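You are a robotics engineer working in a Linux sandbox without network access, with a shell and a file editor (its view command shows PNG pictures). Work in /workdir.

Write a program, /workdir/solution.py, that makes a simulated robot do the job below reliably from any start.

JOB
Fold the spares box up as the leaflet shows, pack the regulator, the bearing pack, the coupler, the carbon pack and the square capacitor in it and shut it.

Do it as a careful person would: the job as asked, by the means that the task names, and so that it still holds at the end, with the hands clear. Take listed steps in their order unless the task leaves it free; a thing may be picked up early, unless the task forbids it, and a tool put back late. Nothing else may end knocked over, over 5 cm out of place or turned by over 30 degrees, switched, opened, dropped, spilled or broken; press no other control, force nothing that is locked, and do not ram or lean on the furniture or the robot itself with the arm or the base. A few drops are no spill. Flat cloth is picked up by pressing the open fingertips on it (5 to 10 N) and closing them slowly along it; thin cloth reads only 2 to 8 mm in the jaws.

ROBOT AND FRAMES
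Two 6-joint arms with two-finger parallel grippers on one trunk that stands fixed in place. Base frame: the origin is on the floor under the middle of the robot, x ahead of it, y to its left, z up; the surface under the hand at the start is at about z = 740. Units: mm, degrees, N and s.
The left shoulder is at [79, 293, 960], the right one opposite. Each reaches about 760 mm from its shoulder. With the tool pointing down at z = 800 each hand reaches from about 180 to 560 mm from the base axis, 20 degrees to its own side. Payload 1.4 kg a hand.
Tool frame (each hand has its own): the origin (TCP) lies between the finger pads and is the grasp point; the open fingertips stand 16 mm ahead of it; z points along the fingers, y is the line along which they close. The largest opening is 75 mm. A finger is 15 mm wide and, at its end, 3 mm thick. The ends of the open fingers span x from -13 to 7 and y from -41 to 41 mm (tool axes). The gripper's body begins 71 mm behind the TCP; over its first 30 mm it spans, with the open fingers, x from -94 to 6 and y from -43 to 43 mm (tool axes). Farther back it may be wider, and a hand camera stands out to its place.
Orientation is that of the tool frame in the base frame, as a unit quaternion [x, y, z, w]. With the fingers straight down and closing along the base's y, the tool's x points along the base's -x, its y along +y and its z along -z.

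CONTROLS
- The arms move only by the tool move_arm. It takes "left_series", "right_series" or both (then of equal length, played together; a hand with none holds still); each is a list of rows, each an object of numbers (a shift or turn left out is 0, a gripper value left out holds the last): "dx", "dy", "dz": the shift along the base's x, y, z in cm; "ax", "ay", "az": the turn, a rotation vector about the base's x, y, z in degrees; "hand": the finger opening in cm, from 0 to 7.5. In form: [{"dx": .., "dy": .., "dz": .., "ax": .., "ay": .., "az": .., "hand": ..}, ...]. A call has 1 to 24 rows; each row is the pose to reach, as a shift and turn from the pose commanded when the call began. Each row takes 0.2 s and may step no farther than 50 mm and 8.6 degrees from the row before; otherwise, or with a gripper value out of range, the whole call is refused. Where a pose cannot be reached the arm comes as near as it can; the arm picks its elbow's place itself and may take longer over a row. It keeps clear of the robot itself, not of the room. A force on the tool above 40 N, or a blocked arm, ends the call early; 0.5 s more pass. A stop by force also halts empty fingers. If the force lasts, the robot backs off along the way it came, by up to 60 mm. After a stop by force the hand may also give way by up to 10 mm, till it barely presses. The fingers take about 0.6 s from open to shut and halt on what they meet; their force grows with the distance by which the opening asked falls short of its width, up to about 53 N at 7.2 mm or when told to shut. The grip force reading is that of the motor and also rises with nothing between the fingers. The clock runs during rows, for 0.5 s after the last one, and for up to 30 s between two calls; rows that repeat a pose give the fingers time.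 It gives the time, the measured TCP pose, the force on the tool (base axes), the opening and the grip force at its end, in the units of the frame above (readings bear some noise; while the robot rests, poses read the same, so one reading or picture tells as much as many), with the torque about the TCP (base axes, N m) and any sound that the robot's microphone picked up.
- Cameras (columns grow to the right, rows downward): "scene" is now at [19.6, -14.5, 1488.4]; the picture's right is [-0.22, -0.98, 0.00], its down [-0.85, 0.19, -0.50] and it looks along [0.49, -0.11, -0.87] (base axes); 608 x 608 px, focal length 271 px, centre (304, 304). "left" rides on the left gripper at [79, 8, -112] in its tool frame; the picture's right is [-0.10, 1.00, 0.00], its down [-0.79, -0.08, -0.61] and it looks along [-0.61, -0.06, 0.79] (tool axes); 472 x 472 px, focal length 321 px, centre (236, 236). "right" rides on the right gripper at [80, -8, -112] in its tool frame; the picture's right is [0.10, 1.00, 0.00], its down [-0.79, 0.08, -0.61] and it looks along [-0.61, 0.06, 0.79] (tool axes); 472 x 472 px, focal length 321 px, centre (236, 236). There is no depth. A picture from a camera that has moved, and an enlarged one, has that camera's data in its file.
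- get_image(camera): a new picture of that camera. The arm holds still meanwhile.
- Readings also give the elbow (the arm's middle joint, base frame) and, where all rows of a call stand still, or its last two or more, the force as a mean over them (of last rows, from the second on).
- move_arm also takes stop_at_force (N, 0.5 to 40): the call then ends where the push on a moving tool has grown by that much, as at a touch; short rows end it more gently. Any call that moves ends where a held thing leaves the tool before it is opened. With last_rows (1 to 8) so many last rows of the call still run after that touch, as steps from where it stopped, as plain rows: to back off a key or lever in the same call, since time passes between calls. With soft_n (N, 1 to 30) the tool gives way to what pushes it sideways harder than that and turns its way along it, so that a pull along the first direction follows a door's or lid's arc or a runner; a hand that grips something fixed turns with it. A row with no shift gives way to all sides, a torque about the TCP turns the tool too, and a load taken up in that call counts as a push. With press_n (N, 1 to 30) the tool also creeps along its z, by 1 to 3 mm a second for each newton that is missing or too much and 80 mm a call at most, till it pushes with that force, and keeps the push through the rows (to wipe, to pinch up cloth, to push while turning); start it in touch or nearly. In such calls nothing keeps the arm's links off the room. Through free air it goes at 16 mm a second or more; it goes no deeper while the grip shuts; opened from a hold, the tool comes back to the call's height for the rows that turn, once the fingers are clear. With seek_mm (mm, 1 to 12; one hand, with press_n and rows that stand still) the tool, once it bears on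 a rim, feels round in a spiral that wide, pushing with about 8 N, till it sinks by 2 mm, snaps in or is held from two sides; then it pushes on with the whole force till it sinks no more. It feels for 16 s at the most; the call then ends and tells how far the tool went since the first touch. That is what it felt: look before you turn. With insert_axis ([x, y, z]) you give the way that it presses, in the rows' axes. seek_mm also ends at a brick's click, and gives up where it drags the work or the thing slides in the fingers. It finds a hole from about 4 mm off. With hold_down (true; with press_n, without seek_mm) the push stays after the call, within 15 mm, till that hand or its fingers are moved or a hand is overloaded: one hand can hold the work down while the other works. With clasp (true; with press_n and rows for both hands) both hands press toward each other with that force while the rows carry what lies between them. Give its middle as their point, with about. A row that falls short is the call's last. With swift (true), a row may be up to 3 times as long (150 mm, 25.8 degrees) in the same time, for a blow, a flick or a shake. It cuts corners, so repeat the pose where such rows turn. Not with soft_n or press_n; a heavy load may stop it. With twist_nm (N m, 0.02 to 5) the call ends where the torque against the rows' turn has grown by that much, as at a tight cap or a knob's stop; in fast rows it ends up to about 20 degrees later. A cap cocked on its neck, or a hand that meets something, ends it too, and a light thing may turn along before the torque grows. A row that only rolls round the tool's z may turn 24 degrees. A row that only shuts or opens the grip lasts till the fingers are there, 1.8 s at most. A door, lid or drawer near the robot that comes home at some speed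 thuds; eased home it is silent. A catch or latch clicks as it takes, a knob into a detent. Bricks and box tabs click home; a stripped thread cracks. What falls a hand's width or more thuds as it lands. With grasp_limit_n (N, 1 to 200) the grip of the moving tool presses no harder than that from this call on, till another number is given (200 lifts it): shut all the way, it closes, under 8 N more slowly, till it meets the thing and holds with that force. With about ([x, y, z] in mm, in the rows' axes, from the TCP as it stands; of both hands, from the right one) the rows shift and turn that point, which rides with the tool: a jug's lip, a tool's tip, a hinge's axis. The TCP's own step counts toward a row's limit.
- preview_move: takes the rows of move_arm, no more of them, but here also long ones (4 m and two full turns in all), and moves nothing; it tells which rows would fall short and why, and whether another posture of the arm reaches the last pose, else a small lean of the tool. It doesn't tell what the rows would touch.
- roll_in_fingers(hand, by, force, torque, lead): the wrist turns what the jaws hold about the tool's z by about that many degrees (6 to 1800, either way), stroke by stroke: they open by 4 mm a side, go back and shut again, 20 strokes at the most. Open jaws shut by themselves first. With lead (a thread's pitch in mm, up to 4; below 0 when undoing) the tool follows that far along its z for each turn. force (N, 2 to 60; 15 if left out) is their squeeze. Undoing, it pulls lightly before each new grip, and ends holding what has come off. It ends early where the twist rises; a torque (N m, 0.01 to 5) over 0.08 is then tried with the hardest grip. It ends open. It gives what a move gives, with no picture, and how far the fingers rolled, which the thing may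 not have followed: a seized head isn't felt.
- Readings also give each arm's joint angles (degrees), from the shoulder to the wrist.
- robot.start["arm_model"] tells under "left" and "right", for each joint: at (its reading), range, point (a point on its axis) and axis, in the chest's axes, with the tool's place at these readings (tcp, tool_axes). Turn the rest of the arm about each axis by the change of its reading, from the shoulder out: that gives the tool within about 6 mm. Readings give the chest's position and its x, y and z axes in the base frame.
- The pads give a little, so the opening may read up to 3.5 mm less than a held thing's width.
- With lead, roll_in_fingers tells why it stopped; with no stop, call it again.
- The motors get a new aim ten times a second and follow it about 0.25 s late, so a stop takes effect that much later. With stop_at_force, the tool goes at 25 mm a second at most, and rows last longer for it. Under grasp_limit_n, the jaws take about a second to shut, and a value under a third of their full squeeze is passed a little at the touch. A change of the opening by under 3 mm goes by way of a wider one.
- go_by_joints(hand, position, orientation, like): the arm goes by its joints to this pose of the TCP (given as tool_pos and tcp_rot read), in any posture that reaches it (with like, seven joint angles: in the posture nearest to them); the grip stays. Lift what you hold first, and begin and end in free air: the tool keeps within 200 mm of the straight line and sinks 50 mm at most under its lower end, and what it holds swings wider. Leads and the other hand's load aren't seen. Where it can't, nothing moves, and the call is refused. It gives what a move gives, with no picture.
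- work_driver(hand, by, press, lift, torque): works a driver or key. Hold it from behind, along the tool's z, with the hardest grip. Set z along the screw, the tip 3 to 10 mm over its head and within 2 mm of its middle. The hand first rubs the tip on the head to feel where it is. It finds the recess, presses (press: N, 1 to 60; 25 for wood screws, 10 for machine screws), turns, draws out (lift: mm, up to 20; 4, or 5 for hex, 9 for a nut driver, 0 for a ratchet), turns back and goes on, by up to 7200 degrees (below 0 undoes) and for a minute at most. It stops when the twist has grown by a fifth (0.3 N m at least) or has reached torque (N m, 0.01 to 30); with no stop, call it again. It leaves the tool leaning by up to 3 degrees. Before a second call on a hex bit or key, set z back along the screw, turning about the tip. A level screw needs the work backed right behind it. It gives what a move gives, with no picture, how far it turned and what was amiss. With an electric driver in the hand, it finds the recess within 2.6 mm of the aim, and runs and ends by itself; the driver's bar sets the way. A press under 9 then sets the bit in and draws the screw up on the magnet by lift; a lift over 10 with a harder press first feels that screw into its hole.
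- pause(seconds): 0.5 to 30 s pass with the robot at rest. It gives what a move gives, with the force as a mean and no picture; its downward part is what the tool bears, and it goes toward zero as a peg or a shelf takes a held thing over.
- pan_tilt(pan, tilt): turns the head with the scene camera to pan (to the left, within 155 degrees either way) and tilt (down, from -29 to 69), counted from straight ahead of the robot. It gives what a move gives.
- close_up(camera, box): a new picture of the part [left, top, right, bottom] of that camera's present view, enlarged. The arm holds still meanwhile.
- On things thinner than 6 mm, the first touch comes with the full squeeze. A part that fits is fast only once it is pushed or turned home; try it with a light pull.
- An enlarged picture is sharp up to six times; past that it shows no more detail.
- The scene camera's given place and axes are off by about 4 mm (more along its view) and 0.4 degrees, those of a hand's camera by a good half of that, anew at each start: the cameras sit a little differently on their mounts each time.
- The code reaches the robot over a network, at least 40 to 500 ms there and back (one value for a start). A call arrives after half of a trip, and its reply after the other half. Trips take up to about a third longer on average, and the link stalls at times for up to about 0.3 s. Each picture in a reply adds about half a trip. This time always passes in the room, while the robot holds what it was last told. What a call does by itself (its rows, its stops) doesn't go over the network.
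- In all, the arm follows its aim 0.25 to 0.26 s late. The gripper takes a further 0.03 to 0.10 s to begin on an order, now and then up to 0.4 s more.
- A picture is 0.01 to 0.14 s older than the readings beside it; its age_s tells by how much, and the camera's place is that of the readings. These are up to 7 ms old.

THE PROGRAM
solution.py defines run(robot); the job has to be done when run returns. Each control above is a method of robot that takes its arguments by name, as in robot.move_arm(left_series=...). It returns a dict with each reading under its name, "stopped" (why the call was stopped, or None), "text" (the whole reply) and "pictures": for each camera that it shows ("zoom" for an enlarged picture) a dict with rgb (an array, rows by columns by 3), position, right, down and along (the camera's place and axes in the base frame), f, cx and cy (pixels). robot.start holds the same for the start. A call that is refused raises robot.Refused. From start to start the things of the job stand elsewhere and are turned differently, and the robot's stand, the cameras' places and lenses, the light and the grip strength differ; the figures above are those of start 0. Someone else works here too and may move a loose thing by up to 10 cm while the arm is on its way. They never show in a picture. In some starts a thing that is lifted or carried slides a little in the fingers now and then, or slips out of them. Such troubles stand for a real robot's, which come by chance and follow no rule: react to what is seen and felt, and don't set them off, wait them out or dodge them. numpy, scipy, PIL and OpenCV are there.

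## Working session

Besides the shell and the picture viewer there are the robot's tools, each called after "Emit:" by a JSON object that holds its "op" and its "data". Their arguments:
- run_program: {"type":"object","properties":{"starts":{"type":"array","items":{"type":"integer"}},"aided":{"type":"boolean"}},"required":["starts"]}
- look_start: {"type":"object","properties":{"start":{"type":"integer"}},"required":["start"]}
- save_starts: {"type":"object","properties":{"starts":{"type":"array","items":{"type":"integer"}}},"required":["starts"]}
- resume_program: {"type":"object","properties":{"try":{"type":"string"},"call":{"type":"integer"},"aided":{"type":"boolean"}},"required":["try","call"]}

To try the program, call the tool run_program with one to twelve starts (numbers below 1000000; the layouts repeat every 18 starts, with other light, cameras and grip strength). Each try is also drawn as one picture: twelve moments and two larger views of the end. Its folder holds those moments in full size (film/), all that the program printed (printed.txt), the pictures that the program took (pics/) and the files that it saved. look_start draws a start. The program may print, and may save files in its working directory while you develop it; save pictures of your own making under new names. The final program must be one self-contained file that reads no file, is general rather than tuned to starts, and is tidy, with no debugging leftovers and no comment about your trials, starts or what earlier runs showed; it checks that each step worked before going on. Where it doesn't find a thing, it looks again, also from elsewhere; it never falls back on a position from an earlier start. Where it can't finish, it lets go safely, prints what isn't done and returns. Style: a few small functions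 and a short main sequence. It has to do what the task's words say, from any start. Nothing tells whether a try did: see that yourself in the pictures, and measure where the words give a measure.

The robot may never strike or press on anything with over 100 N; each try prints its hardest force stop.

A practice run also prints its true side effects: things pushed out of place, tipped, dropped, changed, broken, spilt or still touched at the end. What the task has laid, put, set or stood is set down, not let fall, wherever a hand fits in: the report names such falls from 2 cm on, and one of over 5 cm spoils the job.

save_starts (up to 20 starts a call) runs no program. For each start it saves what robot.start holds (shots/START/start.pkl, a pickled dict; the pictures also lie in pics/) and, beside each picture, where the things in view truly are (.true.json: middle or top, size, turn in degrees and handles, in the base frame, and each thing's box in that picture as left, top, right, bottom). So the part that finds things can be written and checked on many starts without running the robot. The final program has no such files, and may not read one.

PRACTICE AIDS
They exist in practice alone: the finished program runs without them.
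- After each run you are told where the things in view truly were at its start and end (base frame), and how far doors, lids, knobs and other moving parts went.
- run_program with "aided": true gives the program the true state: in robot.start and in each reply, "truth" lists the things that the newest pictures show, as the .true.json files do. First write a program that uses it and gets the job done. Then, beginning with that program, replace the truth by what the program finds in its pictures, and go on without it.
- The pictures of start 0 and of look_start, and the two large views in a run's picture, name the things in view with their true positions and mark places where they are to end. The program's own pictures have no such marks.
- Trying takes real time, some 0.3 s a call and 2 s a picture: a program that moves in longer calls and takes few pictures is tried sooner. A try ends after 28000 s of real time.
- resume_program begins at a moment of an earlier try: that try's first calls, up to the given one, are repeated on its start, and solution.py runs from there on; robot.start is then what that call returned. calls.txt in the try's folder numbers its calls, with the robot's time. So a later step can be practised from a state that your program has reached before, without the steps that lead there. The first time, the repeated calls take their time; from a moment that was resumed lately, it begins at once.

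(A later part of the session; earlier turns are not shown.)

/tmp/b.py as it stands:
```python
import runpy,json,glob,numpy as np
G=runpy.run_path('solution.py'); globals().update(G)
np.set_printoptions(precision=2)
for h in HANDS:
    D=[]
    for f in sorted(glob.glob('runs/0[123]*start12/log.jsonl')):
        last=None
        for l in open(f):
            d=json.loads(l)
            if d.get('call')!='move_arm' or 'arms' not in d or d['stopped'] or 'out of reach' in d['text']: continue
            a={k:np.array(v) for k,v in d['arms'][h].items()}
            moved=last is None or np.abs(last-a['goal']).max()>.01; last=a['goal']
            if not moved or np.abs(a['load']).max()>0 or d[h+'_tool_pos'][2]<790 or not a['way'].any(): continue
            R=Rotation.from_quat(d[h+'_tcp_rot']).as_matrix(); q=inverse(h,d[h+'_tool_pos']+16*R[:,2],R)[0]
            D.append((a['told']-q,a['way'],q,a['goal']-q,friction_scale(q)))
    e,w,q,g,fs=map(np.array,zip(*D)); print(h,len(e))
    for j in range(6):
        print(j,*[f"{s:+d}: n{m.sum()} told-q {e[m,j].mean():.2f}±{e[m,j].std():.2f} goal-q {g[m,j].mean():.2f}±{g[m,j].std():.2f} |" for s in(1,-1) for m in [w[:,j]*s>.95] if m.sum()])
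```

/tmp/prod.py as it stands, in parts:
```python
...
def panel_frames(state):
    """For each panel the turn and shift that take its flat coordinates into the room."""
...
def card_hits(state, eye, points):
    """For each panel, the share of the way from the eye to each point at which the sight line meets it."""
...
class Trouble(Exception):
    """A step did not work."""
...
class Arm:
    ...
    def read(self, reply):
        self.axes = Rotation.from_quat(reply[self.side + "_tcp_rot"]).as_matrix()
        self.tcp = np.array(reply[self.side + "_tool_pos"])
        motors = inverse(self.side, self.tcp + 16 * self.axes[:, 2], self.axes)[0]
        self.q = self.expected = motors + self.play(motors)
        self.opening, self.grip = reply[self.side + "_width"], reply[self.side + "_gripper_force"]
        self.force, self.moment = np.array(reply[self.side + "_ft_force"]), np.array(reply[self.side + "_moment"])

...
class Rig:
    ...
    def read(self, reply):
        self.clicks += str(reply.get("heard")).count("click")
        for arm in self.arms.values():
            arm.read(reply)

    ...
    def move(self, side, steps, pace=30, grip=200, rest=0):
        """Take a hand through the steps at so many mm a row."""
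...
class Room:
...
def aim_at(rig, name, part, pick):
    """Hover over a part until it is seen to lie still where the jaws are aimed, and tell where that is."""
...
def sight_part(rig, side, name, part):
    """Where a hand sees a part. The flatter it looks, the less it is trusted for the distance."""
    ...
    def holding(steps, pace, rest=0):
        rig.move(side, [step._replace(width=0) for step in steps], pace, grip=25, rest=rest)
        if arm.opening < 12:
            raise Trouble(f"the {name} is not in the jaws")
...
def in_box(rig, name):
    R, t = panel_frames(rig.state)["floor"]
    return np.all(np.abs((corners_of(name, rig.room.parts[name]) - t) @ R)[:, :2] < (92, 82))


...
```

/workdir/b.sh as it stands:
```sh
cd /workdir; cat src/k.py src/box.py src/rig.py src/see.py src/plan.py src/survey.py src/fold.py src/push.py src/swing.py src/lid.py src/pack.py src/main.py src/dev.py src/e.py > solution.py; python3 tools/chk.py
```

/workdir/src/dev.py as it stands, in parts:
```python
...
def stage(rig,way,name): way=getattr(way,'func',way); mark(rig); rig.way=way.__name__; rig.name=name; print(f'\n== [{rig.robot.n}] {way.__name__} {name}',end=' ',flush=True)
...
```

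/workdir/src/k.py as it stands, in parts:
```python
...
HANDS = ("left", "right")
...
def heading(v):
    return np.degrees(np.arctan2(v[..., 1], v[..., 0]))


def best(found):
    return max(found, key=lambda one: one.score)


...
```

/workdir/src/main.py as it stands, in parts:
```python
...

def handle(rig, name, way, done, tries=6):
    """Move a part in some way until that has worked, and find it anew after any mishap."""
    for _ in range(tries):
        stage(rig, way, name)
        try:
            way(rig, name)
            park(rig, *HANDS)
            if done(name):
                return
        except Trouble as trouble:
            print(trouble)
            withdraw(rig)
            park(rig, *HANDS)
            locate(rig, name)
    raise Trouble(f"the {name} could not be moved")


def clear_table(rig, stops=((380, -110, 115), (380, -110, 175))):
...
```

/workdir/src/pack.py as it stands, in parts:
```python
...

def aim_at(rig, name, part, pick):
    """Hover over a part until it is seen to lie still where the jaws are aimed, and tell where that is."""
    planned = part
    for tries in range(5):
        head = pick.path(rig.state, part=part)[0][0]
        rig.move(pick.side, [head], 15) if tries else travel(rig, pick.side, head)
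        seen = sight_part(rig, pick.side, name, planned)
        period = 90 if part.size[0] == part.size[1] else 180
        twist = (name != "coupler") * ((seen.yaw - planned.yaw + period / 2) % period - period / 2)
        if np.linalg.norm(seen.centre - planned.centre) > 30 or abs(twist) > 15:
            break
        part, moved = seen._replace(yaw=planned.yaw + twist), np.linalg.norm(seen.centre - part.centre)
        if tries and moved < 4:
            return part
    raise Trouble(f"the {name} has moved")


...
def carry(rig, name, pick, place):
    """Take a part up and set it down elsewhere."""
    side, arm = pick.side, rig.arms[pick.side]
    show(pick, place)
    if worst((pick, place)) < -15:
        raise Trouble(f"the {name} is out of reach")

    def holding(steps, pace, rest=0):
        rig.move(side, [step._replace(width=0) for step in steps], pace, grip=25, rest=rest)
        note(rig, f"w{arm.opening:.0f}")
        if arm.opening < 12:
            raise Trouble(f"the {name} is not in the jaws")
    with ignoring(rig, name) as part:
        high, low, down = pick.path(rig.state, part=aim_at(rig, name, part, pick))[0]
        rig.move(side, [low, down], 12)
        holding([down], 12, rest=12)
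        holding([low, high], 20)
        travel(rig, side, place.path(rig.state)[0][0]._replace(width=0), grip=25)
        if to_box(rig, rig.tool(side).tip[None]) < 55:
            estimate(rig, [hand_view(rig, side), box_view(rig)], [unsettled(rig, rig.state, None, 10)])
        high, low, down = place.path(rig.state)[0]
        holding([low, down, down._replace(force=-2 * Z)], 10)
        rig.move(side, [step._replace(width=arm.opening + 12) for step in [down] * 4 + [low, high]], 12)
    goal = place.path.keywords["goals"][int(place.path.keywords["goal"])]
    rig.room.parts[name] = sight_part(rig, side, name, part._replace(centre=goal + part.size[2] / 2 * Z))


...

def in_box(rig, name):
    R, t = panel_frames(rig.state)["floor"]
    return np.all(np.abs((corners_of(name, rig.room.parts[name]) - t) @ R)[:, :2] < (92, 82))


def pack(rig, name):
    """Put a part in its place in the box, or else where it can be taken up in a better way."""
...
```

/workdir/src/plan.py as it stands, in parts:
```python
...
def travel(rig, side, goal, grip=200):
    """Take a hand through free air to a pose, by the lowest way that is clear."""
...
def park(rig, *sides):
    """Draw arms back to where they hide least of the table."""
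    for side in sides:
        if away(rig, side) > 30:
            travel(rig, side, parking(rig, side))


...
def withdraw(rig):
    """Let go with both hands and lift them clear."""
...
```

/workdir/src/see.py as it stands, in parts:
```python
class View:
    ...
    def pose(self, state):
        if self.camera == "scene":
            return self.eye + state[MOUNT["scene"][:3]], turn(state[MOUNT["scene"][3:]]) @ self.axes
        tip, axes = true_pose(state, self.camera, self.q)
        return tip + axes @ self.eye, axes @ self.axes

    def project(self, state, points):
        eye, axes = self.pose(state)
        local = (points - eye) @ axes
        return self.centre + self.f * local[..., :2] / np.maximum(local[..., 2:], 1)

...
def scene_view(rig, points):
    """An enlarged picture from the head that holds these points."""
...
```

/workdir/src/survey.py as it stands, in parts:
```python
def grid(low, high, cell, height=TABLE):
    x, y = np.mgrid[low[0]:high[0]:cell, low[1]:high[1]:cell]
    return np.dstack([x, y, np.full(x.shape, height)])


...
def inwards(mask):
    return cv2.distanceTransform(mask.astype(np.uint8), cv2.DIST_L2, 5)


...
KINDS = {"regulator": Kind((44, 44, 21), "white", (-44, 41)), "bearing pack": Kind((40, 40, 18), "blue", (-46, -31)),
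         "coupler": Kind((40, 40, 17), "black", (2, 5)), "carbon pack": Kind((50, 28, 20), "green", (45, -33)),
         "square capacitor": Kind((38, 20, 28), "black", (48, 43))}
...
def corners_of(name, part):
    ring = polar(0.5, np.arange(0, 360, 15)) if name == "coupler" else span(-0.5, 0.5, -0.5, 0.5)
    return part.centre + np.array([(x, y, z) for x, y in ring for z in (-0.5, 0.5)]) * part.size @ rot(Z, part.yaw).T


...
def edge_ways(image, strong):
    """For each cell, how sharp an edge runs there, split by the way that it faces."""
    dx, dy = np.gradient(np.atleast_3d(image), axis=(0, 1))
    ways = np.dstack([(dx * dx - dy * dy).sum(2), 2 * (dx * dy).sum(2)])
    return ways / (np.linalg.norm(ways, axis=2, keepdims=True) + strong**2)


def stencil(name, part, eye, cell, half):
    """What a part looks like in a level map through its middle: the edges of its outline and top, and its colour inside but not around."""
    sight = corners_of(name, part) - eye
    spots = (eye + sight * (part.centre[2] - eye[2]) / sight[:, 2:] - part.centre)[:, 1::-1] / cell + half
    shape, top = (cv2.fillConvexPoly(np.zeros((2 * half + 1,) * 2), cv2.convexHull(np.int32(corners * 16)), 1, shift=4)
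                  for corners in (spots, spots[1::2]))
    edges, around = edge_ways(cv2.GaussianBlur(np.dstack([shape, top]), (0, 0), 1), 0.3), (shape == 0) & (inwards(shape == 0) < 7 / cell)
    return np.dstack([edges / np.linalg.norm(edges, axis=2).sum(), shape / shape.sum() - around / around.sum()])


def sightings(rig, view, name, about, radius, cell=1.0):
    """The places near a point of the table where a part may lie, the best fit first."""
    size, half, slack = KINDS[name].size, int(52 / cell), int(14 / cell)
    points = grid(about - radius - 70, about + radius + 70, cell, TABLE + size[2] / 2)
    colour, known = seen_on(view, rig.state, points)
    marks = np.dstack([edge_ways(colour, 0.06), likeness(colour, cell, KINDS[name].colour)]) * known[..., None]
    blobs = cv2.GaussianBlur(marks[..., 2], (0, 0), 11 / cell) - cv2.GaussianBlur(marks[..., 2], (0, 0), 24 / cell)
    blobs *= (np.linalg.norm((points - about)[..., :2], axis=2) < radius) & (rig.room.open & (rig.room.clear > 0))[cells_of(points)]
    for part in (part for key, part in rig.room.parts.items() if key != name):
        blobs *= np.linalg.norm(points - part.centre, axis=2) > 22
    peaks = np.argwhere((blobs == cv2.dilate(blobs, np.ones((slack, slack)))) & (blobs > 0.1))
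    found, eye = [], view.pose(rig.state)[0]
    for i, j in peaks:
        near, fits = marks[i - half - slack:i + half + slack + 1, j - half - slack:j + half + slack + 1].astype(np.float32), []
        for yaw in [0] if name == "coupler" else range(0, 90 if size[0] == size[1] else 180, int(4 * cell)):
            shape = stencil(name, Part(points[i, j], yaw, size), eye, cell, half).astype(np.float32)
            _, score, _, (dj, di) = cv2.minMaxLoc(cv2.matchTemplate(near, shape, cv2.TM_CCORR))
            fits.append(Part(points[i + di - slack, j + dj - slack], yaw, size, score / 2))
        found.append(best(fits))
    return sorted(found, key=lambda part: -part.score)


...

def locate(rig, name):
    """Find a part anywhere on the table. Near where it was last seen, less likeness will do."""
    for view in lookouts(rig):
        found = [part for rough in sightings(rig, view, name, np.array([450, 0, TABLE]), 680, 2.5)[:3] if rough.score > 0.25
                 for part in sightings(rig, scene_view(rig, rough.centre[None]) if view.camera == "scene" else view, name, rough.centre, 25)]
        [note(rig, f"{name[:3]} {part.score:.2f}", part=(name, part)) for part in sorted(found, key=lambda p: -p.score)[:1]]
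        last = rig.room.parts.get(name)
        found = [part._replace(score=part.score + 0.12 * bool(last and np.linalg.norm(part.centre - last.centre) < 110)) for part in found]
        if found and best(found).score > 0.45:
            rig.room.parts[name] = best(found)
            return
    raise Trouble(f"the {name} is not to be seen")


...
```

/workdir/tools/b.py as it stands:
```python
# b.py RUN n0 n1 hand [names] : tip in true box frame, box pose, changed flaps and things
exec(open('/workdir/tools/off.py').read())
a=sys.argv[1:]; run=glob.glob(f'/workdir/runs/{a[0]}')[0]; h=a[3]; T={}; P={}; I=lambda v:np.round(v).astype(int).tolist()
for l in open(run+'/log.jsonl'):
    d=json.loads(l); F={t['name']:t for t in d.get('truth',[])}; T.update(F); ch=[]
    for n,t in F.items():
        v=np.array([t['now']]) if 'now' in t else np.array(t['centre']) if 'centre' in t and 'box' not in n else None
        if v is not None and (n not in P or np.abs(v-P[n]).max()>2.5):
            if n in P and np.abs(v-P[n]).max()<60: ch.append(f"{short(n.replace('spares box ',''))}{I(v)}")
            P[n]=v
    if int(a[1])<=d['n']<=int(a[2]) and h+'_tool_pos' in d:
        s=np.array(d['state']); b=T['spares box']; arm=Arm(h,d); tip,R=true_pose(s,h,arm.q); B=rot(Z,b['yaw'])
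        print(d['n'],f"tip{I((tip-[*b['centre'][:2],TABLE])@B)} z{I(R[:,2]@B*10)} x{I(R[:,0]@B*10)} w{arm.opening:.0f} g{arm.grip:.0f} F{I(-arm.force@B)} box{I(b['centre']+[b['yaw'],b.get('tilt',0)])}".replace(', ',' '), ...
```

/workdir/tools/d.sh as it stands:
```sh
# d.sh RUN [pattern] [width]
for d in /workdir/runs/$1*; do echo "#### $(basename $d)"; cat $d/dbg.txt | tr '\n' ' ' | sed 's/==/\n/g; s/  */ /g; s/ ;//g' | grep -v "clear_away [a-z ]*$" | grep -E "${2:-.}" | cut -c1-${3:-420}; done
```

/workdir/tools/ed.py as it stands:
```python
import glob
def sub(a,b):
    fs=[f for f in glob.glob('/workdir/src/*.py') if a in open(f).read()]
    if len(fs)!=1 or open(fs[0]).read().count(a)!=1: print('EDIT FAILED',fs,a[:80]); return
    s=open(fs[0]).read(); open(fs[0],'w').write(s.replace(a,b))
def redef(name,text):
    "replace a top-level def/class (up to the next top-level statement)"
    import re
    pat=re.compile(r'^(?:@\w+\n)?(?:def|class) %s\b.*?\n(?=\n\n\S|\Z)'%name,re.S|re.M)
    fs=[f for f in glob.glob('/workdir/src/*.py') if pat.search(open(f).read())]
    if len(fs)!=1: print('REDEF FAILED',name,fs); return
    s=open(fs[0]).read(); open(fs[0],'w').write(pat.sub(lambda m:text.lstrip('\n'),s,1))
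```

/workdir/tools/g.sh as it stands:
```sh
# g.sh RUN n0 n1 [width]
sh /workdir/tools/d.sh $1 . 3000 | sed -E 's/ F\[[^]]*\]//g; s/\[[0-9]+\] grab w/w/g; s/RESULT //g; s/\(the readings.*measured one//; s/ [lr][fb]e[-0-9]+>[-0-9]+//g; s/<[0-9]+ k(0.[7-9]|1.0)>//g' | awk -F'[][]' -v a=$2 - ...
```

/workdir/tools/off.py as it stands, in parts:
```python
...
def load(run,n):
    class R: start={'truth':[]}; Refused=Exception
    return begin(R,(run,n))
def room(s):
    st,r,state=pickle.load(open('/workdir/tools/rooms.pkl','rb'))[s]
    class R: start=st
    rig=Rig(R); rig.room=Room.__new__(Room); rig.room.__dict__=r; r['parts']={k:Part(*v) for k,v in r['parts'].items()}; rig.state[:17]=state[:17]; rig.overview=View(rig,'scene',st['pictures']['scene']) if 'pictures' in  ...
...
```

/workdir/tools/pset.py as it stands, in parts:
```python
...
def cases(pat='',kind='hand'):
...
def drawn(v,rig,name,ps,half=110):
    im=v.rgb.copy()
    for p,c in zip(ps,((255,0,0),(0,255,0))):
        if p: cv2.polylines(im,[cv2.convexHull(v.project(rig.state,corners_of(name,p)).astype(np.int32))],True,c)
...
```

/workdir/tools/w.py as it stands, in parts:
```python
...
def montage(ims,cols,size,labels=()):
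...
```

```bash
cd /workdir && for s in 24 27; do echo "### $s"; grep -A70 "== .* shut lid" runs/091_start$s/dbg.txt | grep -v "^$" | sed -E 's/ g[0-9]+//; s/  +/ /g' | cut -c1-190; done
```

```text
### 24
== [894] shut lid plan r5 al=0 fl=180 sk=10 | l16 al=0 fl=0 sk=-20 | l16 al=-40 fl=0 sk=-10 | r18 al=0 fl=180 sk=0 le=16
[900] lid w0 F[ 0 -2 -4] at[ 3 264 41] dp[3 1 2] box [404, -27, 164] iw=94
[902] lid w0 F[-1 -5 -4] at[ -1 47 155] dp[-1 -1 3] box [404, -27, 164] l=19
[903] lid w24 F[-1 1 -4] at[ 2 -77 51] dp[ 2 -1 0] box [408, -24, 165] iw=93 l=18
[904] lid w0 F[ 0 -1 -6] at[ 1 17 95] dp[ 1 -2 2] box [408, -25, 165] l=56
[905] lid w24 F[0 1 4] at[ -4 -116 155] dp[-4 5 2] box [408, -25, 165] bw=90 lbe=90 rbe=90
lid: the right arm was stopped: stopped in row 21 (right hand): the force on the tool passed its limit at 40 N (the readings are from after the stop); the commanded pose is now the measured 
<918 k0.9 llw92>106> [918] RESULT box [414, 0, 166] bw=56 lbe=87 l=38 rbe=87
== [918] shut lid <921 k0.6 llw92>106> <928 k0.9 lf73>67 llw92>103> [928] RESULT box [421, -17, 166] bw=49
 plan r9 al=0 fl=180 sk=0 | l14 al=0 fl=0 sk=-30 | l16 al=-40 fl=0 sk=-10 | r17 al=40 fl=180 sk=0 le=16
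<930 k0.9 lf73>67 llw92>103> <933 k0.9 llw92>102> [934] lid w0 F[ 0 -2 -4] at[ 2 221 113] dp[2 5 0] box [421, -17, 166] l=36 wt=87
[935] lid w0 F[ 1 -2 -4] at[ 1 47 152] dp[ 1 -1 1] box [421, -17, 166] l=50
[936] lid w24 F[ 1 -1 -4] at[ 5 -71 51] dp[ 5 4 -1] box [420, -22, 166] 
[937] lid w0 F[-1 -1 -6] at[ 3 23 91] dp[ 3 3 -1] box [420, -23, 166] bw=88 l=63
[938] lid w24 F[1 1 6] at[ -4 -117 157] dp[-4 5 3] box [420, -23, 166] lbe=90 rbe=90
<940 k1.0 wt87>81 llw92>102> <942 k1.0 wt87>81 rlw98>90 llw92>102> [945] tuck w72 F[-11 8 0] at[ 39 -37 95] dp[-1 4 1] box [420, -23, 165] bw=87 l=68
[946] tuck w64 F[-8 8 -1] at[ 40 -22 91] dp[0 7 2] box [419, -28, 166] bw=85 l=72 lf=96
[947] tuck w64 F[ 9 -4 -1] at[ 42 -24 78] dp[2 8 2] box [419, -29, 166] l=77 lf=98
[948] tuck w64 F[ 9 -3 0] at[ 42 -26 66] dp[2 8 2] box [418, -29, 166] bw=86 l=82
[949] tuck w75 F[ 9 -6 1] at[ 40 -32 62] dp[0 9 0] box [418, -29, 166] bw=88 lf=93
[950] tuck w75 F[-8 4 -3] at[ 41 -36 53] dp[ 1 6 -5] box [418, -28, 166] bw=89 l=90 lf=90
[951] tuck w75 F[ -8 6 -10] at[ 41 -35 50] dp[ 1 7 -3] box [418, -28, 166] l=94 lf=86
<959 k0.9 wt87>81 lf86>61 llw92>52> [959] RESULT box [418, -28, 166] bw=88
FINAL bw:88 fw:89 iw:92 lbe:89 lfe:90 llw:92 ls:90 l:94 lf:86 rbe:89 rfe:90 rlw:97 rs:90 wt:87
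### 27
== [982] shut lid [992] RESULT box [429, 35, 172] 
 plan r17 al=0 fl=180 sk=-10 | l5 al=0 fl=0 sk=-20 | l16 al=-40 fl=0 sk=-10 | r17 al=40 fl=180 sk=0 le=16
[998] lid w0 F[ 1 -1 -3] at[ 3 263 43] dp[3 1 0] box [429, 35, 172] iw=97
[1000] lid w0 F[-7 -8 0] at[ 1 48 152] dp[1 0 0] box [429, 35, 172] l=19
[1001] lid w25 F[ 1 1 -5] at[ 0 -77 50] dp[ 0 -1 -1] box [433, 39, 171] iw=96 l=18
[1002] lid w0 F[ 0 0 -6] at[ 1 18 95] dp[ 1 -2 2] box [432, 37, 171] bw=90 l=55
[1003] lid w24 F[0 1 5] at[ -2 -115 156] dp[-3 7 2] box [432, 37, 171] lbe=90
[1010] tuck w72 F[-9 5 -1] at[ 41 -36 94] dp[1 5 1] box [432, 36, 171] bw=88 l=67
[1011] tuck w62 F[-10 9 0] at[ 41 -21 93] dp[1 7 4] box [431, 29, 171] bw=85 l=72 lf=96
[1012] tuck w62 F[11 -4 0] at[ 44 -24 78] dp[3 8 1] box [431, 28, 171] bw=86 l=78
[1013] tuck w62 F[ 9 -2 -1] at[ 44 -25 66] dp[3 8 2] box [431, 28, 171] l=83
[1014] tuck w75 F[ 9 -5 1] at[ 41 -36 60] dp[ 1 4 -1] box [431, 30, 170] bw=89 lf=95
[1015] tuck w75 F[-9 6 -8] at[ 40 -37 61] dp[0 5 3] box [431, 30, 170] l=85 lf=93
[1016] tuck w75 F[ -8 7 -16] at[ 40 -35 63] dp[ 0 7 10] box [431, 30, 170] bw=87 l=87 lf=91
<1024 k0.9 lf91>78 rlw93>105> [1024] RESULT box [431, 30, 170] llw=103
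== [1024] shut lid plan r20 al=0 fl=180 sk=0 | l1 al=0 fl=0 sk=-20 | l16 al=-40 fl=0 sk=-10 | r17 al=40 fl=180 sk=0 le=16
<1026 k1.0 rlw93>105> <1029 k0.3 rlw93>105 llw122>98[-21 3 3]> lid: the box is not where it was
<1035 k1.0 rlw93>108> [1035] RESULT box [452, 31, 166] llw=101 l=85
== [1035] shut lid plan r20 al=0 fl=180 sk=-10 | l-7 al=0 fl=0 sk=-30 | l17 al=-40 fl=0 sk=-10 | r18 al=40 fl=180 sk=0 le=16
<1037 k1.0 rlw93>108> <1040 k0.3 rlw93>108[-25 6 3]> [1041] lid w0 F[ 1 -2 -4] at[ 1 116 166] dp[ 1 3 -3] box [477, 25, 163] llw=103 l=88
[1042] lid w0 F[-8 -8 0] at[ 1 42 153] dp[ 1 -5 1] box [477, 25, 163] llw=105
[1043] lid w24 F[ 2 1 -6] at[ -7 -72 62] dp[-7 3 9] box [476, 34, 162] llw=100 l=87
[1044] lid w0 F[-1 0 -4] at[ 5 23 86] dp[ 4 4 -7] box [476, 34, 162] 
[1045] lid w25 F[-1 0 4] at[ -3 -116 158] dp[-3 5 3] box [474, 43, 162] llw=99
<1047 k1.0 lf91>101 rbe89>102 rlw93>112 llw99>54> <1049 k1.0 lf91>101 rbe89>102 llw99>54> [1052] tuck w72 F[-15 4 1] at[ 43 -32 89] dp[ 3 9 -4] box [474, 43, 162] 
[1053] tuck w62 F[-14 5 0] at[ 41 -10 85] dp[ 1 17 -4] box [474, 43, 162] 
[1054] tuck w62 F[15 -4 2] at[ 42 -12 73] dp[ 2 20 -4] box [474, 43, 162] 
[1055] tuck w62 F[10 -3 -1] at[ 44 -15 64] dp[ 3 18 1] box [474, 43, 162] l=90 lf=89
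[1056] tuck w75 F[12 -1 0] at[ 44 -40 58] dp[ 4 1 -3] box [475, 43, 162] l=91
[1057] tuck w75 F[-12 3 -4] at[ 44 -41 53] dp[ 4 0 -5] box [475, 43, 162] l=93 lf=87
[1058] tuck w75 F[-11 5 -12] at[ 44 -41 51] dp[ 4 1 -2] box [475, 43, 162] l=95 lf=85
<1066 k1.0 lf85>60 rbe89>105 rlw93>111 llw98>48> [1066] RESULT box [475, 43, 162] 
FINAL bw:88 fw:89 iw:95 lbe:89 lfe:90 llw:98 ls:90 l:95 lf:85 rbe:89 rfe:90 rlw:93 rs:90 wt:84
```

```bash
cd /workdir && cat tools/pset.py tools/ptest.py; sh tools/g.sh 091_start32 0 9999 420 | grep -n "regul\|capac" | head -12
```

```text
exec(open('/workdir/tools/off.py').read())
sys.path.insert(0,'/workdir/tools'); from w import montage
def first_mark(run):
    f=open(f'/workdir/runs/{run}/marks.pkl','rb')
    while 1:
        m=pickle.load(f)
        if len(m[1]['parts'])==5: return m[0]
def cases(pat='',kind='hand'):
    for f in sorted(glob.glob(f'/workdir/tools/set_*{pat}*.pkl')):
        run=f[19:-4]; rig=load(run,first_mark(run))
        for V in pickle.load(open(f,'rb')):
            if (V['camera']=='scene')==(kind=='hand'): continue
            rig.state=V['state']; rig.room.parts={k:Part(*v) for k,v in V['parts'].items()}
            for h,(q,o) in V['arms'].items(): a=rig.arms[h]; a.read(V['read']); a.q=q; a.opening=o; a.camera_shift=V['shift'][h]
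            T={n:Part(np.array([*t['centre'][:2],TABLE+KINDS[n].size[2]/2]),t['yaw'],KINDS[n].size) for n,t in V['truth'].items() if n in KINDS}
            if kind=='hand':
                tool=rig.tool(V['camera']); foot=tool.tip+40*tool.axes[:,2]
                T={n:p for n,p in T.items() if np.linalg.norm((p.centre-foot)[:2])<32 and V['truth'][n]['centre'][2]<765 and tool.tip[2]>800}
                if len(T)!=1: continue
            yield run,V['n'],rig,View(rig,V['camera'],dict(V['pic'],rgb=cv2.imdecode(V['pic']['rgb'],1))),T
def drawn(v,rig,name,ps,half=110):
    im=v.rgb.copy()
    for p,c in zip(ps,((255,0,0),(0,255,0))):
        if p: cv2.polylines(im,[cv2.convexHull(v.project(rig.state,corners_of(name,p)).astype(np.int32))],True,c)
    return cv2.getRectSubPix(im,(2*half,2*half),tuple(map(float,v.project(rig.state,ps[0].centre))))
exec(open('/workdir/tools/pset.py').read())
if len(sys.argv)>2: exec(open(sys.argv[2]).read())
R=[];ims=[];L=[]; seen={}; t0=time.time()
for run,n,rig,v,T in cases(sys.argv[1]):
    (name,t),=T.items(); key=(run,name,*t.centre.round()); seen[key]=seen.get(key,0)+1
    if seen[key]>2 or card_hits(rig.state,v.pose(rig.state)[0],corners_of(name,t)+5*Z).min()<1 or (run[-2:],n) in (("27",390),("27",381)): continue
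    f=(sightings(rig,v,name,t.centre,45) or [None])[0]; per=90 if t.size[0]==t.size[1] else 180
    e=np.linalg.norm(f.centre-t.centre) if f else 99; a=abs((f.yaw-t.yaw+per/2)%per-per/2)*(name!='coupler') if f else 0
    R.append((name,e,a,f.score if f else 0))
    if e>14 or a>9 or R[-1][3]<.36: ims.append((e+a,drawn(v,rig,name,(t,f)),f"{run[-2:]} {n} e{e:.0f} a{a:.0f} s{R[-1][3]:.2f}"))
for name in KINDS:
    r=np.array([x[1:] for x in R if x[0]==name]); print(name,len(r),'err',np.quantile(r[:,0],(.5,.9,.97,1)),'yaw',np.quantile(r[:,1],(.5,.9,.97,1)),'score',100*np.quantile(r[:,2],(0,.03,.1,.5)))
print(len(ims),'bad',time.time()-t0); ims=sorted(ims,key=lambda i:-i[0])[:28]
if ims: montage([i[1] for i in ims],7,185,[i[2] for i in ims])
19: [259] clear_away regulator plan r20 le=30 tu=0 tw=0 ti=0 sh=0 | r20 le=30 ti=0 tu=240 go=2 h0.46 [18 -3 1]; h0.51 [ 6 -5 -3]; h0.47 [21 -1 1]; h0.51 [ 4 -7 -3]; h0.47 [20 -2 1]; the regulator has moved reg 0.68 [ 0 -5 1]; 
20: [277] clear_away regulator plan r20 le=30 tu=0 tw=0 ti=0 sh=0 | r20 le=30 ti=0 tu=240 go=2 h0.47 [18 -3 1]; h0.53 [ 6 -4 1]; h0.48 [22 -1 1]; h0.51 [ 7 -4 1]; h0.49 [18 -3 1]; the regulator has moved reg 0.68 [ 0 -5 1]; 
21: [295] clear_away regulator plan r20 le=30 tu=0 tw=0 ti=0 sh=0 | r20 le=30 ti=0 tu=240 go=2 h0.48 [19 -3 1]; h0.51 [ 6 -4 1]; h0.49 [20 -2 1]; h0.52 [ 6 -5 -3]; h0.47 [20 -2 1]; the regulator has moved reg 0.68 [ 0 -5 1]; 
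22: [313] clear_away regulator plan r20 le=30 tu=0 tw=0 ti=0 sh=0 | r20 le=30 ti=0 tu=240 go=2 h0.47 [18 -3 1]; h0.52 [ 6 -4 1]; h0.48 [20 -3 1]; h0.51 [ 6 -4 1]; h0.48 [22 -2 1]; the regulator has moved reg 0.68 [ 0 -5 1]; 
23: [331] clear_away regulator plan r20 le=30 tu=0 tw=0 ti=0 sh=0 | r20 le=30 ti=0 tu=240 go=2 h0.47 [18 -3 1]; h0.52 [ 6 -4 1]; h0.49 [21 -2 1]; h0.52 [ 4 -5 -3]; h0.46 [19 -2 1]; the regulator has moved reg 0.68 [ 0 -5 1]; 
24: [349] clear_away regulator plan r20 le=30 tu=0 tw=0 ti=0 sh=0 | r20 le=30 ti=0 tu=240 go=2 h0.48 [19 -3 1]; h0.51 [ 7 -4 1]; h0.48 [21 -2 1]; h0.51 [ 6 -5 1]; h0.49 [19 -3 1]; the regulator has moved reg 0.69 [ 0 -5 1]; the regulator could not be moved ATTEMPT Trouble('the regulator could not be moved') [('attempt', 1912), ('clear_table', 1849), ('handle', 1844)] [368] box [300, -248, 145] END clear_table FINAL bw:-
```

```bash
cd /workdir && export OMP_NUM_THREADS=1; cat > tools/stest.py <<'E'
# scene-view sightings: score and error of the true part, and of false matches
exec(open('/workdir/tools/pset.py').read())
if len(sys.argv)>2: exec(open(sys.argv[2]).read())
R=[];X_=[]
for run,n,rig,v,T in cases(sys.argv[1],'scene'):
    if v.f<1200: continue
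    for name,t in T.items():
        p=v.project(rig.state,t.centre)
        if np.abs(p-len(v.rgb)/2).max()>90: continue
        rig.room.parts={}
        f=(sightings(rig,v,name,t.centre,25) or [None])[0]
        R.append((name,np.linalg.norm(f.centre-t.centre) if f else 99,f.score if f else 0))
        o={'coupler':'square capacitor','square capacitor':'coupler'}.get(name)
        if o:
            g=(sightings(rig,v,o,t.centre,25) or [None])[0]; X_.append((name,run[-2:],n,round(R[-1][2],2),round(g.score,2) if g else 0))
for name in KINDS:
    r=np.array([x[1:] for x in R if x[0]==name])
    if len(r): print(name,len(r),'err',np.quantile(r[:,0],(.5,.9,1)),'score',100*np.quantile(r[:,1],(0,.1,.5)))
for nm in ('coupler','square capacitor'): print(nm,' '.join(f'{x[1]}:{x[3]}/{x[4]}' for x in X_ if x[0]==nm))
E
(python3 tools/stest.py start > /tmp/s.txt 2>&1 &) ; python3 tools/ptest.py start; sleep 5; cat /tmp/s.txt
```

```text
regulator 70 err [ 7.1 20.2 25.6 32.2] yaw [1. 2. 3. 6.] score [30.  33.4 41.4 58.1]
bearing pack 76 err [ 6.3 12.  14.1 25.9] yaw [1. 2. 3. 5.] score [36.5 48.7 64.3 74. ]
coupler 77 err [ 6.1 11.1 15.3 19. ] yaw [0. 0. 0. 0.] score [32.5 47.9 50.2 55.1]
carbon pack 69 err [ 7.  14.  22.3 28.6] yaw [1. 3. 3. 4.] score [41.8 42.9 46.8 67.3]
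square capacitor 60 err [ 5.4 12.2 14.4 99. ] yaw [1.  3.  3.2 6. ] score [ 0.  46.7 54.6 70.6]
26 bad 91.81766080856323
regulator 20 err [ 7.3  8.8 11.2] score [59.5 61.8 63.7]
bearing pack 21 err [ 7.1  9.2 13.5] score [69.8 74.6 78. ]
coupler 41 err [ 8.1 10.8 14.9] score [59.  59.9 61.4]
carbon pack 21 err [ 7.1 10.4 12.8] score [68.9 69.9 75.4]
square capacitor 53 err [ 7.   9.5 13. ] score [47.3 65.1 75.8]
coupler 18:0.6/0.51 18:0.6/0.51 19:0.59/0.51 19:0.59/0.52 20:0.62/0.48 20:0.62/0.48 21:0.67/0.47 21:0.68/0.47 23:0.63/0.52 23:0.63/0.51 30:0.6/0.54 30:0.61/0.54 30:0.6/0.54 22:0.61/0.51 22:0.62/0.5 22:0.62/0.52 24:0.61/0.54 24:0.62/0.54 25:0.62/0.51 25:0.62/0.51 26:0.61/0.53 26:0.61/0.53 27:0.64/0.5 27:0.63/0.49 27:0.64/0.49 28:0.63/0.52 28:0.63/0.52 29:0.6/0.53 29:0.6/0.53 31:0.6/0.54 31:0.6/0.54 32:0.62/0.54 32:0.62/0.53 32:0.62/0.54 32:0.62/0.53 33:0.61/0.48 33:0.61/0.48 34:0.61/0.52 34:0.61/0.51 35:0.61/0.51 35:0.61/0.51
square capacitor 18:0.66/0.4 18:0.66/0.41 18:0.65/0.41 19:0.75/0.37 19:0.75/0.37 19:0.75/0.37 20:0.8/0.56 20:0.8/0.55 20:0.8/0.55 21:0.76/0.47 21:0.75/0.47 21:0.75/0.47 23:0.76/0.35 23:0.77/0.36 30:0.73/0.39 30:0.74/0.39 30:0.73/0.39 22:0.75/0.38 22:0.75/0.38 22:0.75/0.38 22:0.77/0.39 24:0.77/0.35 24:0.78/0.35 24:0.77/0.35 25:0.7/0.4 25:0.69/0.41 25:0.7/0.4 26:0.77/0.49 26:0.78/0.49 26:0.77/0.48 27:0.77/0.49 27:0.77/0.48 27:0.77/0.48 28:0.72/0.47 28:0.73/0.48 28:0.72/0.47 29:0.76/0.43 29:0.77/0.43 29:0.76/0.43 31:0.77/0.55 31:0.77/0.55 31:0.77/0.55 32:0.47/0.46 32:0.48/0.46 33:0.8/0.49 33:0.8/0.49 33:0.8/0.48 34:0.8/0.52 34:0.79/0.51 34:0.8/0.51 35:0.64/0.43 35:0.63/0.45 35:0.63/0.44
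```

View /workdir/view/a.png

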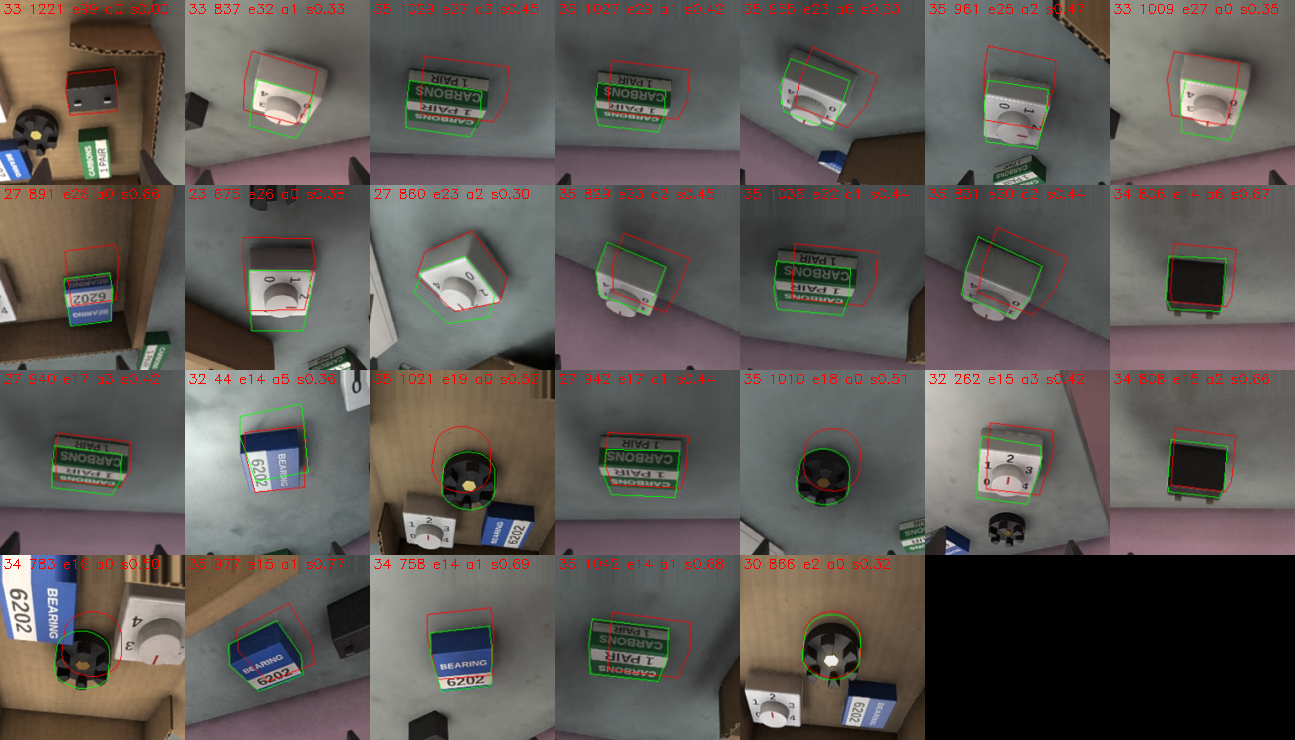

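```bash
cd /workdir && export OMP_NUM_THREADS=1; cat > /tmp/p1.py <<'E'
def stencil(name, part, eye, cell, half):
    sight = corners_of(name, part) - eye
    spots = (eye + sight * (part.centre[2] - eye[2]) / sight[:, 2:] - part.centre)[:, 1::-1] / cell + half
    shape, top = (cv2.fillConvexPoly(np.zeros((2 * half + 1,) * 2), cv2.convexHull(np.int32(corners * 16)), 1, shift=4)
                  for corners in (spots, spots[1::2]))
    edges, around = edge_ways(cv2.GaussianBlur(np.dstack([shape, top]), (0, 0), 1), 0.3), (shape == 0) & (inwards(shape == 0) < 7 / cell)
    lit = top if KINDS[name].colour == "white" else shape
    return np.dstack([edges / np.linalg.norm(edges, axis=2).sum(), lit / lit.sum() - around / around.sum()])
E
cat > tools/rtest.py <<'E'
exec(open('/workdir/tools/pset.py').read())
if len(sys.argv)>2: exec(open(sys.argv[2]).read())
R=[];ims=[]; seen={}
for run,n,rig,v,T in cases('start'):
    (name,t),=T.items(); key=(run,name,*t.centre.round()); seen[key]=seen.get(key,0)+1
    if name!=sys.argv[1] or seen[key]>2 or card_hits(rig.state,v.pose(rig.state)[0],corners_of(name,t)+5*Z).min()<1: continue
    f=(sightings(rig,v,name,t.centre,45) or [None])[0]
    e=np.linalg.norm(f.centre-t.centre) if f else 99
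    R.append((e,f.score if f else 0)); ims.append((e-30*R[-1][1],drawn(v,rig,name,(t,f)),f"{run[-2:]} {n} e{e:.0f} s{R[-1][1]:.2f}"))
r=np.array(R); print(len(r),'err',np.quantile(r[:,0],(.5,.9,.97,1)),'score',100*np.quantile(r[:,1],(0,.03,.1,.5)))
ims=sorted(ims,key=lambda i:-i[0])[:14]; montage([i[1] for i in ims],7,170,[i[2] for i in ims])
E
python3 tools/rtest.py regulator /tmp/p1.py
```

```text
70 err [ 6.9 14.6 22.6 25.3] score [29.5 34.8 43.4 64.3]
```

View /workdir/view/a.png

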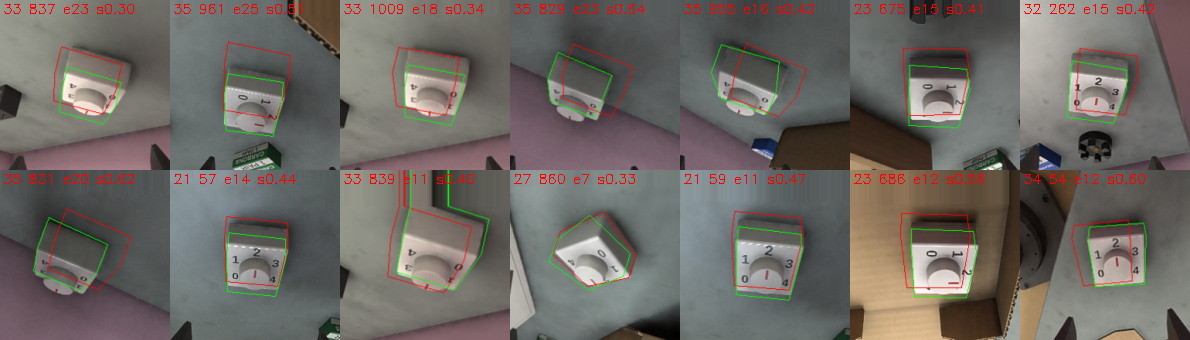

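```bash
cd /workdir && export OMP_NUM_THREADS=1; python3 - <<'E'
exec(open('/workdir/tools/ed.py').read())
sub("    return np.dstack([edges / np.linalg.norm(edges, axis=2).sum(), shape / shape.sum() - around / around.sum()])",
    "    lit = top if KINDS[name].colour == \"white\" else shape\n    return np.dstack([edges / np.linalg.norm(edges, axis=2).sum(), lit / lit.sum() - around / around.sum()])")
sub("int(52 / cell), int(14 / cell)","int(52 / cell), int(20 / cell)")
sub("grid(about - radius - 70, about + radius + 70,","grid(about - radius - 78, about + radius + 78,")
E
sh b.sh; cat > /tmp/t.py <<'E'
exec(open('/workdir/tools/pset.py').read())
name='regulator'; S=[(44,44,21),(44,44,24),(44,44,27),(46,46,21),(46,46,24),(42,42,24)]; R=[]; seen={}
for run,n,rig,v,T in cases('start'):
    (nm,t),=T.items(); key=(run,nm,*t.centre.round()); seen[key]=seen.get(key,0)+1
    if nm!=name or seen[key]>1 or card_hits(rig.state,v.pose(rig.state)[0],corners_of(name,t)+5*Z).min()<1: continue
    r=[]
    for s in S:
        KINDS[name]=KINDS[name]._replace(size=s); f=(sightings(rig,v,name,t.centre,35) or [None])[0]
        r.append((np.linalg.norm((f.centre-t.centre)[:2]),f.score) if f else (99,0))
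    R.append(r)
R=np.array(R)
for i,s in enumerate(S): print(s,np.quantile(R[:,i,0],(.5,.9,1)),100*np.quantile(R[:,i,1],(0,.1,.5)),round(100*R[:,i,1].mean(),1))
E
python3 /tmp/t.py; python3 - <<'E'
import json,glob
for f in sorted(glob.glob('/workdir/shots/*/pics/*scene.true.json'))[:18:4]:
    d=json.load(open(f)); d=d if isinstance(d,list) else d.get('things',d)
    print([(t['name'][:6],t.get('size')) for t in d if t['name'] in ('regulator','bearing pack','coupler','carbon pack','square capacitor')])
E
```

```text
(44, 44, 21) [ 5.8 11.  21.6] [39.4 50.5 70.5] 67.8
(44, 44, 24) [ 5.1 10.3 25.3] [35.2 45.7 64.4] 62.3
(44, 44, 27) [ 6.3 11.7 17.5] [31.9 36.3 57.2] 55.1
(46, 46, 21) [ 6.1 11.7 22.8] [34.6 44.4 61. ] 60.0
(46, 46, 24) [ 5.1 10.8 26. ] [31.8 38.6 53.8] 53.6
(42, 42, 24) [ 5.4 10.3 24.4] [34.9 48.2 71.3] 66.0
[('regula', [44.0, 44.0, 32.0]), ('bearin', [40.0, 40.0, 18.0]), ('couple', [40.0, 40.0, 21.0]), ('carbon', [50.0, 28.0, 20.0]), ('square', [38.0, 20.0, 34.0])]
[('regula', [44.0, 44.0, 32.0]), ('bearin', [40.0, 40.0, 18.0]), ('couple', [40.0, 40.0, 21.0]), ('carbon', [50.0, 28.0, 20.0]), ('square', [38.0, 20.0, 34.0])]
[('regula', [44.0, 44.0, 32.0]), ('bearin', [40.0, 40.0, 18.0]), ('couple', [40.0, 40.0, 21.0]), ('carbon', [50.0, 28.0, 20.0]), ('square', [38.0, 20.0, 34.0])]
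[('regula', [44.0, 44.0, 32.0]), ('bearin', [40.0, 40.0, 18.0]), ('couple', [40.0, 40.0, 21.0]), ('carbon', [50.0, 28.0, 20.0]), ('square', [38.0, 20.0, 34.0])]
[('regula', [44.0, 44.0, 32.0]), ('bearin', [40.0, 40.0, 18.0]), ('couple', [40.0, 40.0, 21.0]), ('carbon', [50.0, 28.0, 20.0]), ('square', [38.0, 20.0, 34.0])]
```

```bash
cd /workdir && export OMP_NUM_THREADS=1; python3 - <<'E'
exec(open('/workdir/tools/ed.py').read())
sub('''def locate(rig, name):''','''def closer_look(rig, view, name, spot):
    """The fits of a part near a spot, unless another part of its colour fits better there."""
    view = scene_view(rig, spot[None]) if view.camera == "scene" else view
    fits = {key: sightings(rig, view, key, spot, 25) for key in KINDS if KINDS[key].colour == KINDS[name].colour}
    return [part for part in fits[name] if part.score > best(sum(fits.values(), [])).score - 0.03]


def locate(rig, name):''')
sub('''for part in sightings(rig, scene_view(rig, rough.centre[None]) if view.camera == "scene" else view, name, rough.centre, 25)]''','''for part in closer_look(rig, view, name, rough.centre)]''')
redef('aim_at','''def aim_at(rig, name, part, pick):
    """Hover over a part until it is seen to lie still where the jaws are aimed, and tell where that is."""
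    planned, period = part, 90 if part.size[0] == part.size[1] else 180
    for looks in range(5):
        head = pick.path(rig.state, part=part)[0][0]
        rig.move(pick.side, [head], 15) if looks else travel(rig, pick.side, head)
        seen = sight_part(rig, pick.side, name, planned)
        twist = (name != "coupler") * ((seen.yaw - planned.yaw + period / 2) % period - period / 2)
        if max(np.linalg.norm(seen.centre - planned.centre), 2 * abs(twist)) > 30 + 3 * rig.setbacks:
            break
        shift = seen.centre - part.centre
        part = seen._replace(centre=part.centre + shift / max(1, looks), yaw=planned.yaw + twist)
        if np.linalg.norm(shift) < 4 * looks:
            return part
    raise Trouble(f"the {name} has moved")
''')
sub('''    rig.room.parts[name] = sight_part(rig, side, name, part._replace(centre=goal + part.size[2] / 2 * Z))''',
'''    rig.room.parts[name] = part._replace(centre=goal + part.size[2] / 2 * Z, yaw=part.yaw + heading(down.axes @ taken.axes[0]))
    with suppress(Trouble):
        rig.room.parts[name] = sight_part(rig, side, name, rig.room.parts[name])''')
sub('''        high, low, down = pick.path(rig.state, part=aim_at(rig, name, part, pick))[0]
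        rig.move(side, [low, down], 12)
        holding([down], 12, rest=12)''','''        high, low, taken = pick.path(rig.state, part=aim_at(rig, name, part, pick))[0]
        rig.move(side, [low, taken], 12)
        holding([taken], 12, rest=12)''')
redef('in_box','''def in_box(rig, name):
    """Whether a part lies in the box, and clear of where the lid's wings and flap go unless that has been tried often enough."""
    R, t = panel_frames(rig.state)["floor"]
    beyond = np.abs((corners_of(name, rig.room.parts[name]) - t) @ R)[:, :2] - (85, 73)
    return beyond.max() < (8 if rig.setbacks > 1 else 0)
''')
redef('handle','''def handle(rig, name, way, done, tries=6):
    """Move a part in some way until that has worked, and find it anew after any mishap."""
    for rig.setbacks in range(tries):
        stage(rig, way, name)
        try:
            way(rig, name)
            park(rig, *HANDS)
            if done(name):
                rig.setbacks = 0
                return
        except Trouble as trouble:
            print(trouble)
            withdraw(rig)
            park(rig, *HANDS)
            locate(rig, name)
    raise Trouble(f"the {name} could not be moved")
''')
E
sh b.sh; python3 tools/b.py 091_start24 905 912 right | cut -c1-200;  python3 tools/b.py 091_start24 909 912 left | cut -c1-200; sed -n '911p' runs/091_start24/calls.txt | cut -c1-300; cat tools/w.py | head -20
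```

```text
905 tip[2 17 94] z[2 -7 -7] x[10 1 1] w0 g38 F[1 1 -6] box[408 -25 741 165 0] rbe[90] lbe[90] 
908 tip[1 18 94] z[2 -7 -7] x[10 1 1] w0 g38 F[0 0 -6] box[408 -25 741 165 0] 
910 tip[2 17 92] z[2 -7 -7] x[10 1 1] w0 g38 F[0 1 -4] box[408 -26 741 165 0] l[65] 
911 tip[-4 93 3] z[0 -3 -10] x[10 0 0] w0 g0 F[0 0 0] box[410 -19 741 165 0] r[444, -56, 759] bp[463, 7, 752] c[399, -22, 753] cp[373, 30, 753] sc[351, -51, 760] 
912 tip[-6 99 2] z[0 -3 -10] x[10 0 0] w0 g0 F[2 0 0] box[410 -15 741 165 0] r[445, -52, 759] bp[464, 11, 752] c[399, -17, 753] cp[374, 34, 753] sc[351, -47, 760] bw[71] l[39] 
910 tip[39 -60 99] z[-2 0 -10] x[10 0 -2] w74 g0 F[0 1 -5] box[408 -26 741 165 0] l[65] 
911 tip[38 -52 99] z[-2 0 -10] x[10 0 -2] w75 g0 F[0 0 -1] box[410 -19 741 165 0] r[444, -56, 759] bp[463, 7, 752] c[399, -22, 753] cp[373, 30, 753] sc[351, -51, 760] 
912 tip[38 -48 190] z[-2 0 -10] x[10 0 -2] w75 g0 F[0 0 4] box[410 -15 741 165 0] r[445, -52, 759] bp[464, 11, 752] c[399, -17, 753] cp[374, 34, 753] sc[351, -47, 760] bw[71] l[39] 
911 2151.9 s move_arm
# w.py RUN n0 n1 [cols size] : montage of recorded views
import sys,glob,pickle,cv2,numpy as np
def views(run):
    f=open(glob.glob(f'/workdir/runs/{run}*')[0]+'/views.pkl','rb')
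    try:
        while 1: yield pickle.load(f)
    except EOFError: pass
def montage(ims,cols,size,labels=()):
    ims=[cv2.resize(i,(size,size),interpolation=cv2.INTER_AREA) for i in ims]
    for i,l in zip(ims,labels): cv2.putText(i,l,(3,13),0,.45,(255,0,0),1)
    ims+=[ims[0]*0]*(-len(ims)%cols); cv2.imwrite('/workdir/view/a.png',np.vstack([np.hstack(ims[i:i+cols]) for i in range(0,len(ims),cols)])[...,::-1])
if __name__=='__main__':
    a=sys.argv[1:]; V=[v for v in views(a[0]) if int(a[1])<=v['n']<=int(a[2])]
    montage([cv2.imdecode(v['pic']['rgb'],1) for v in V],int(a[3]),int(a[4]),[f"{v['n']} {v['camera']} {v['tag']}" for v in V])
```

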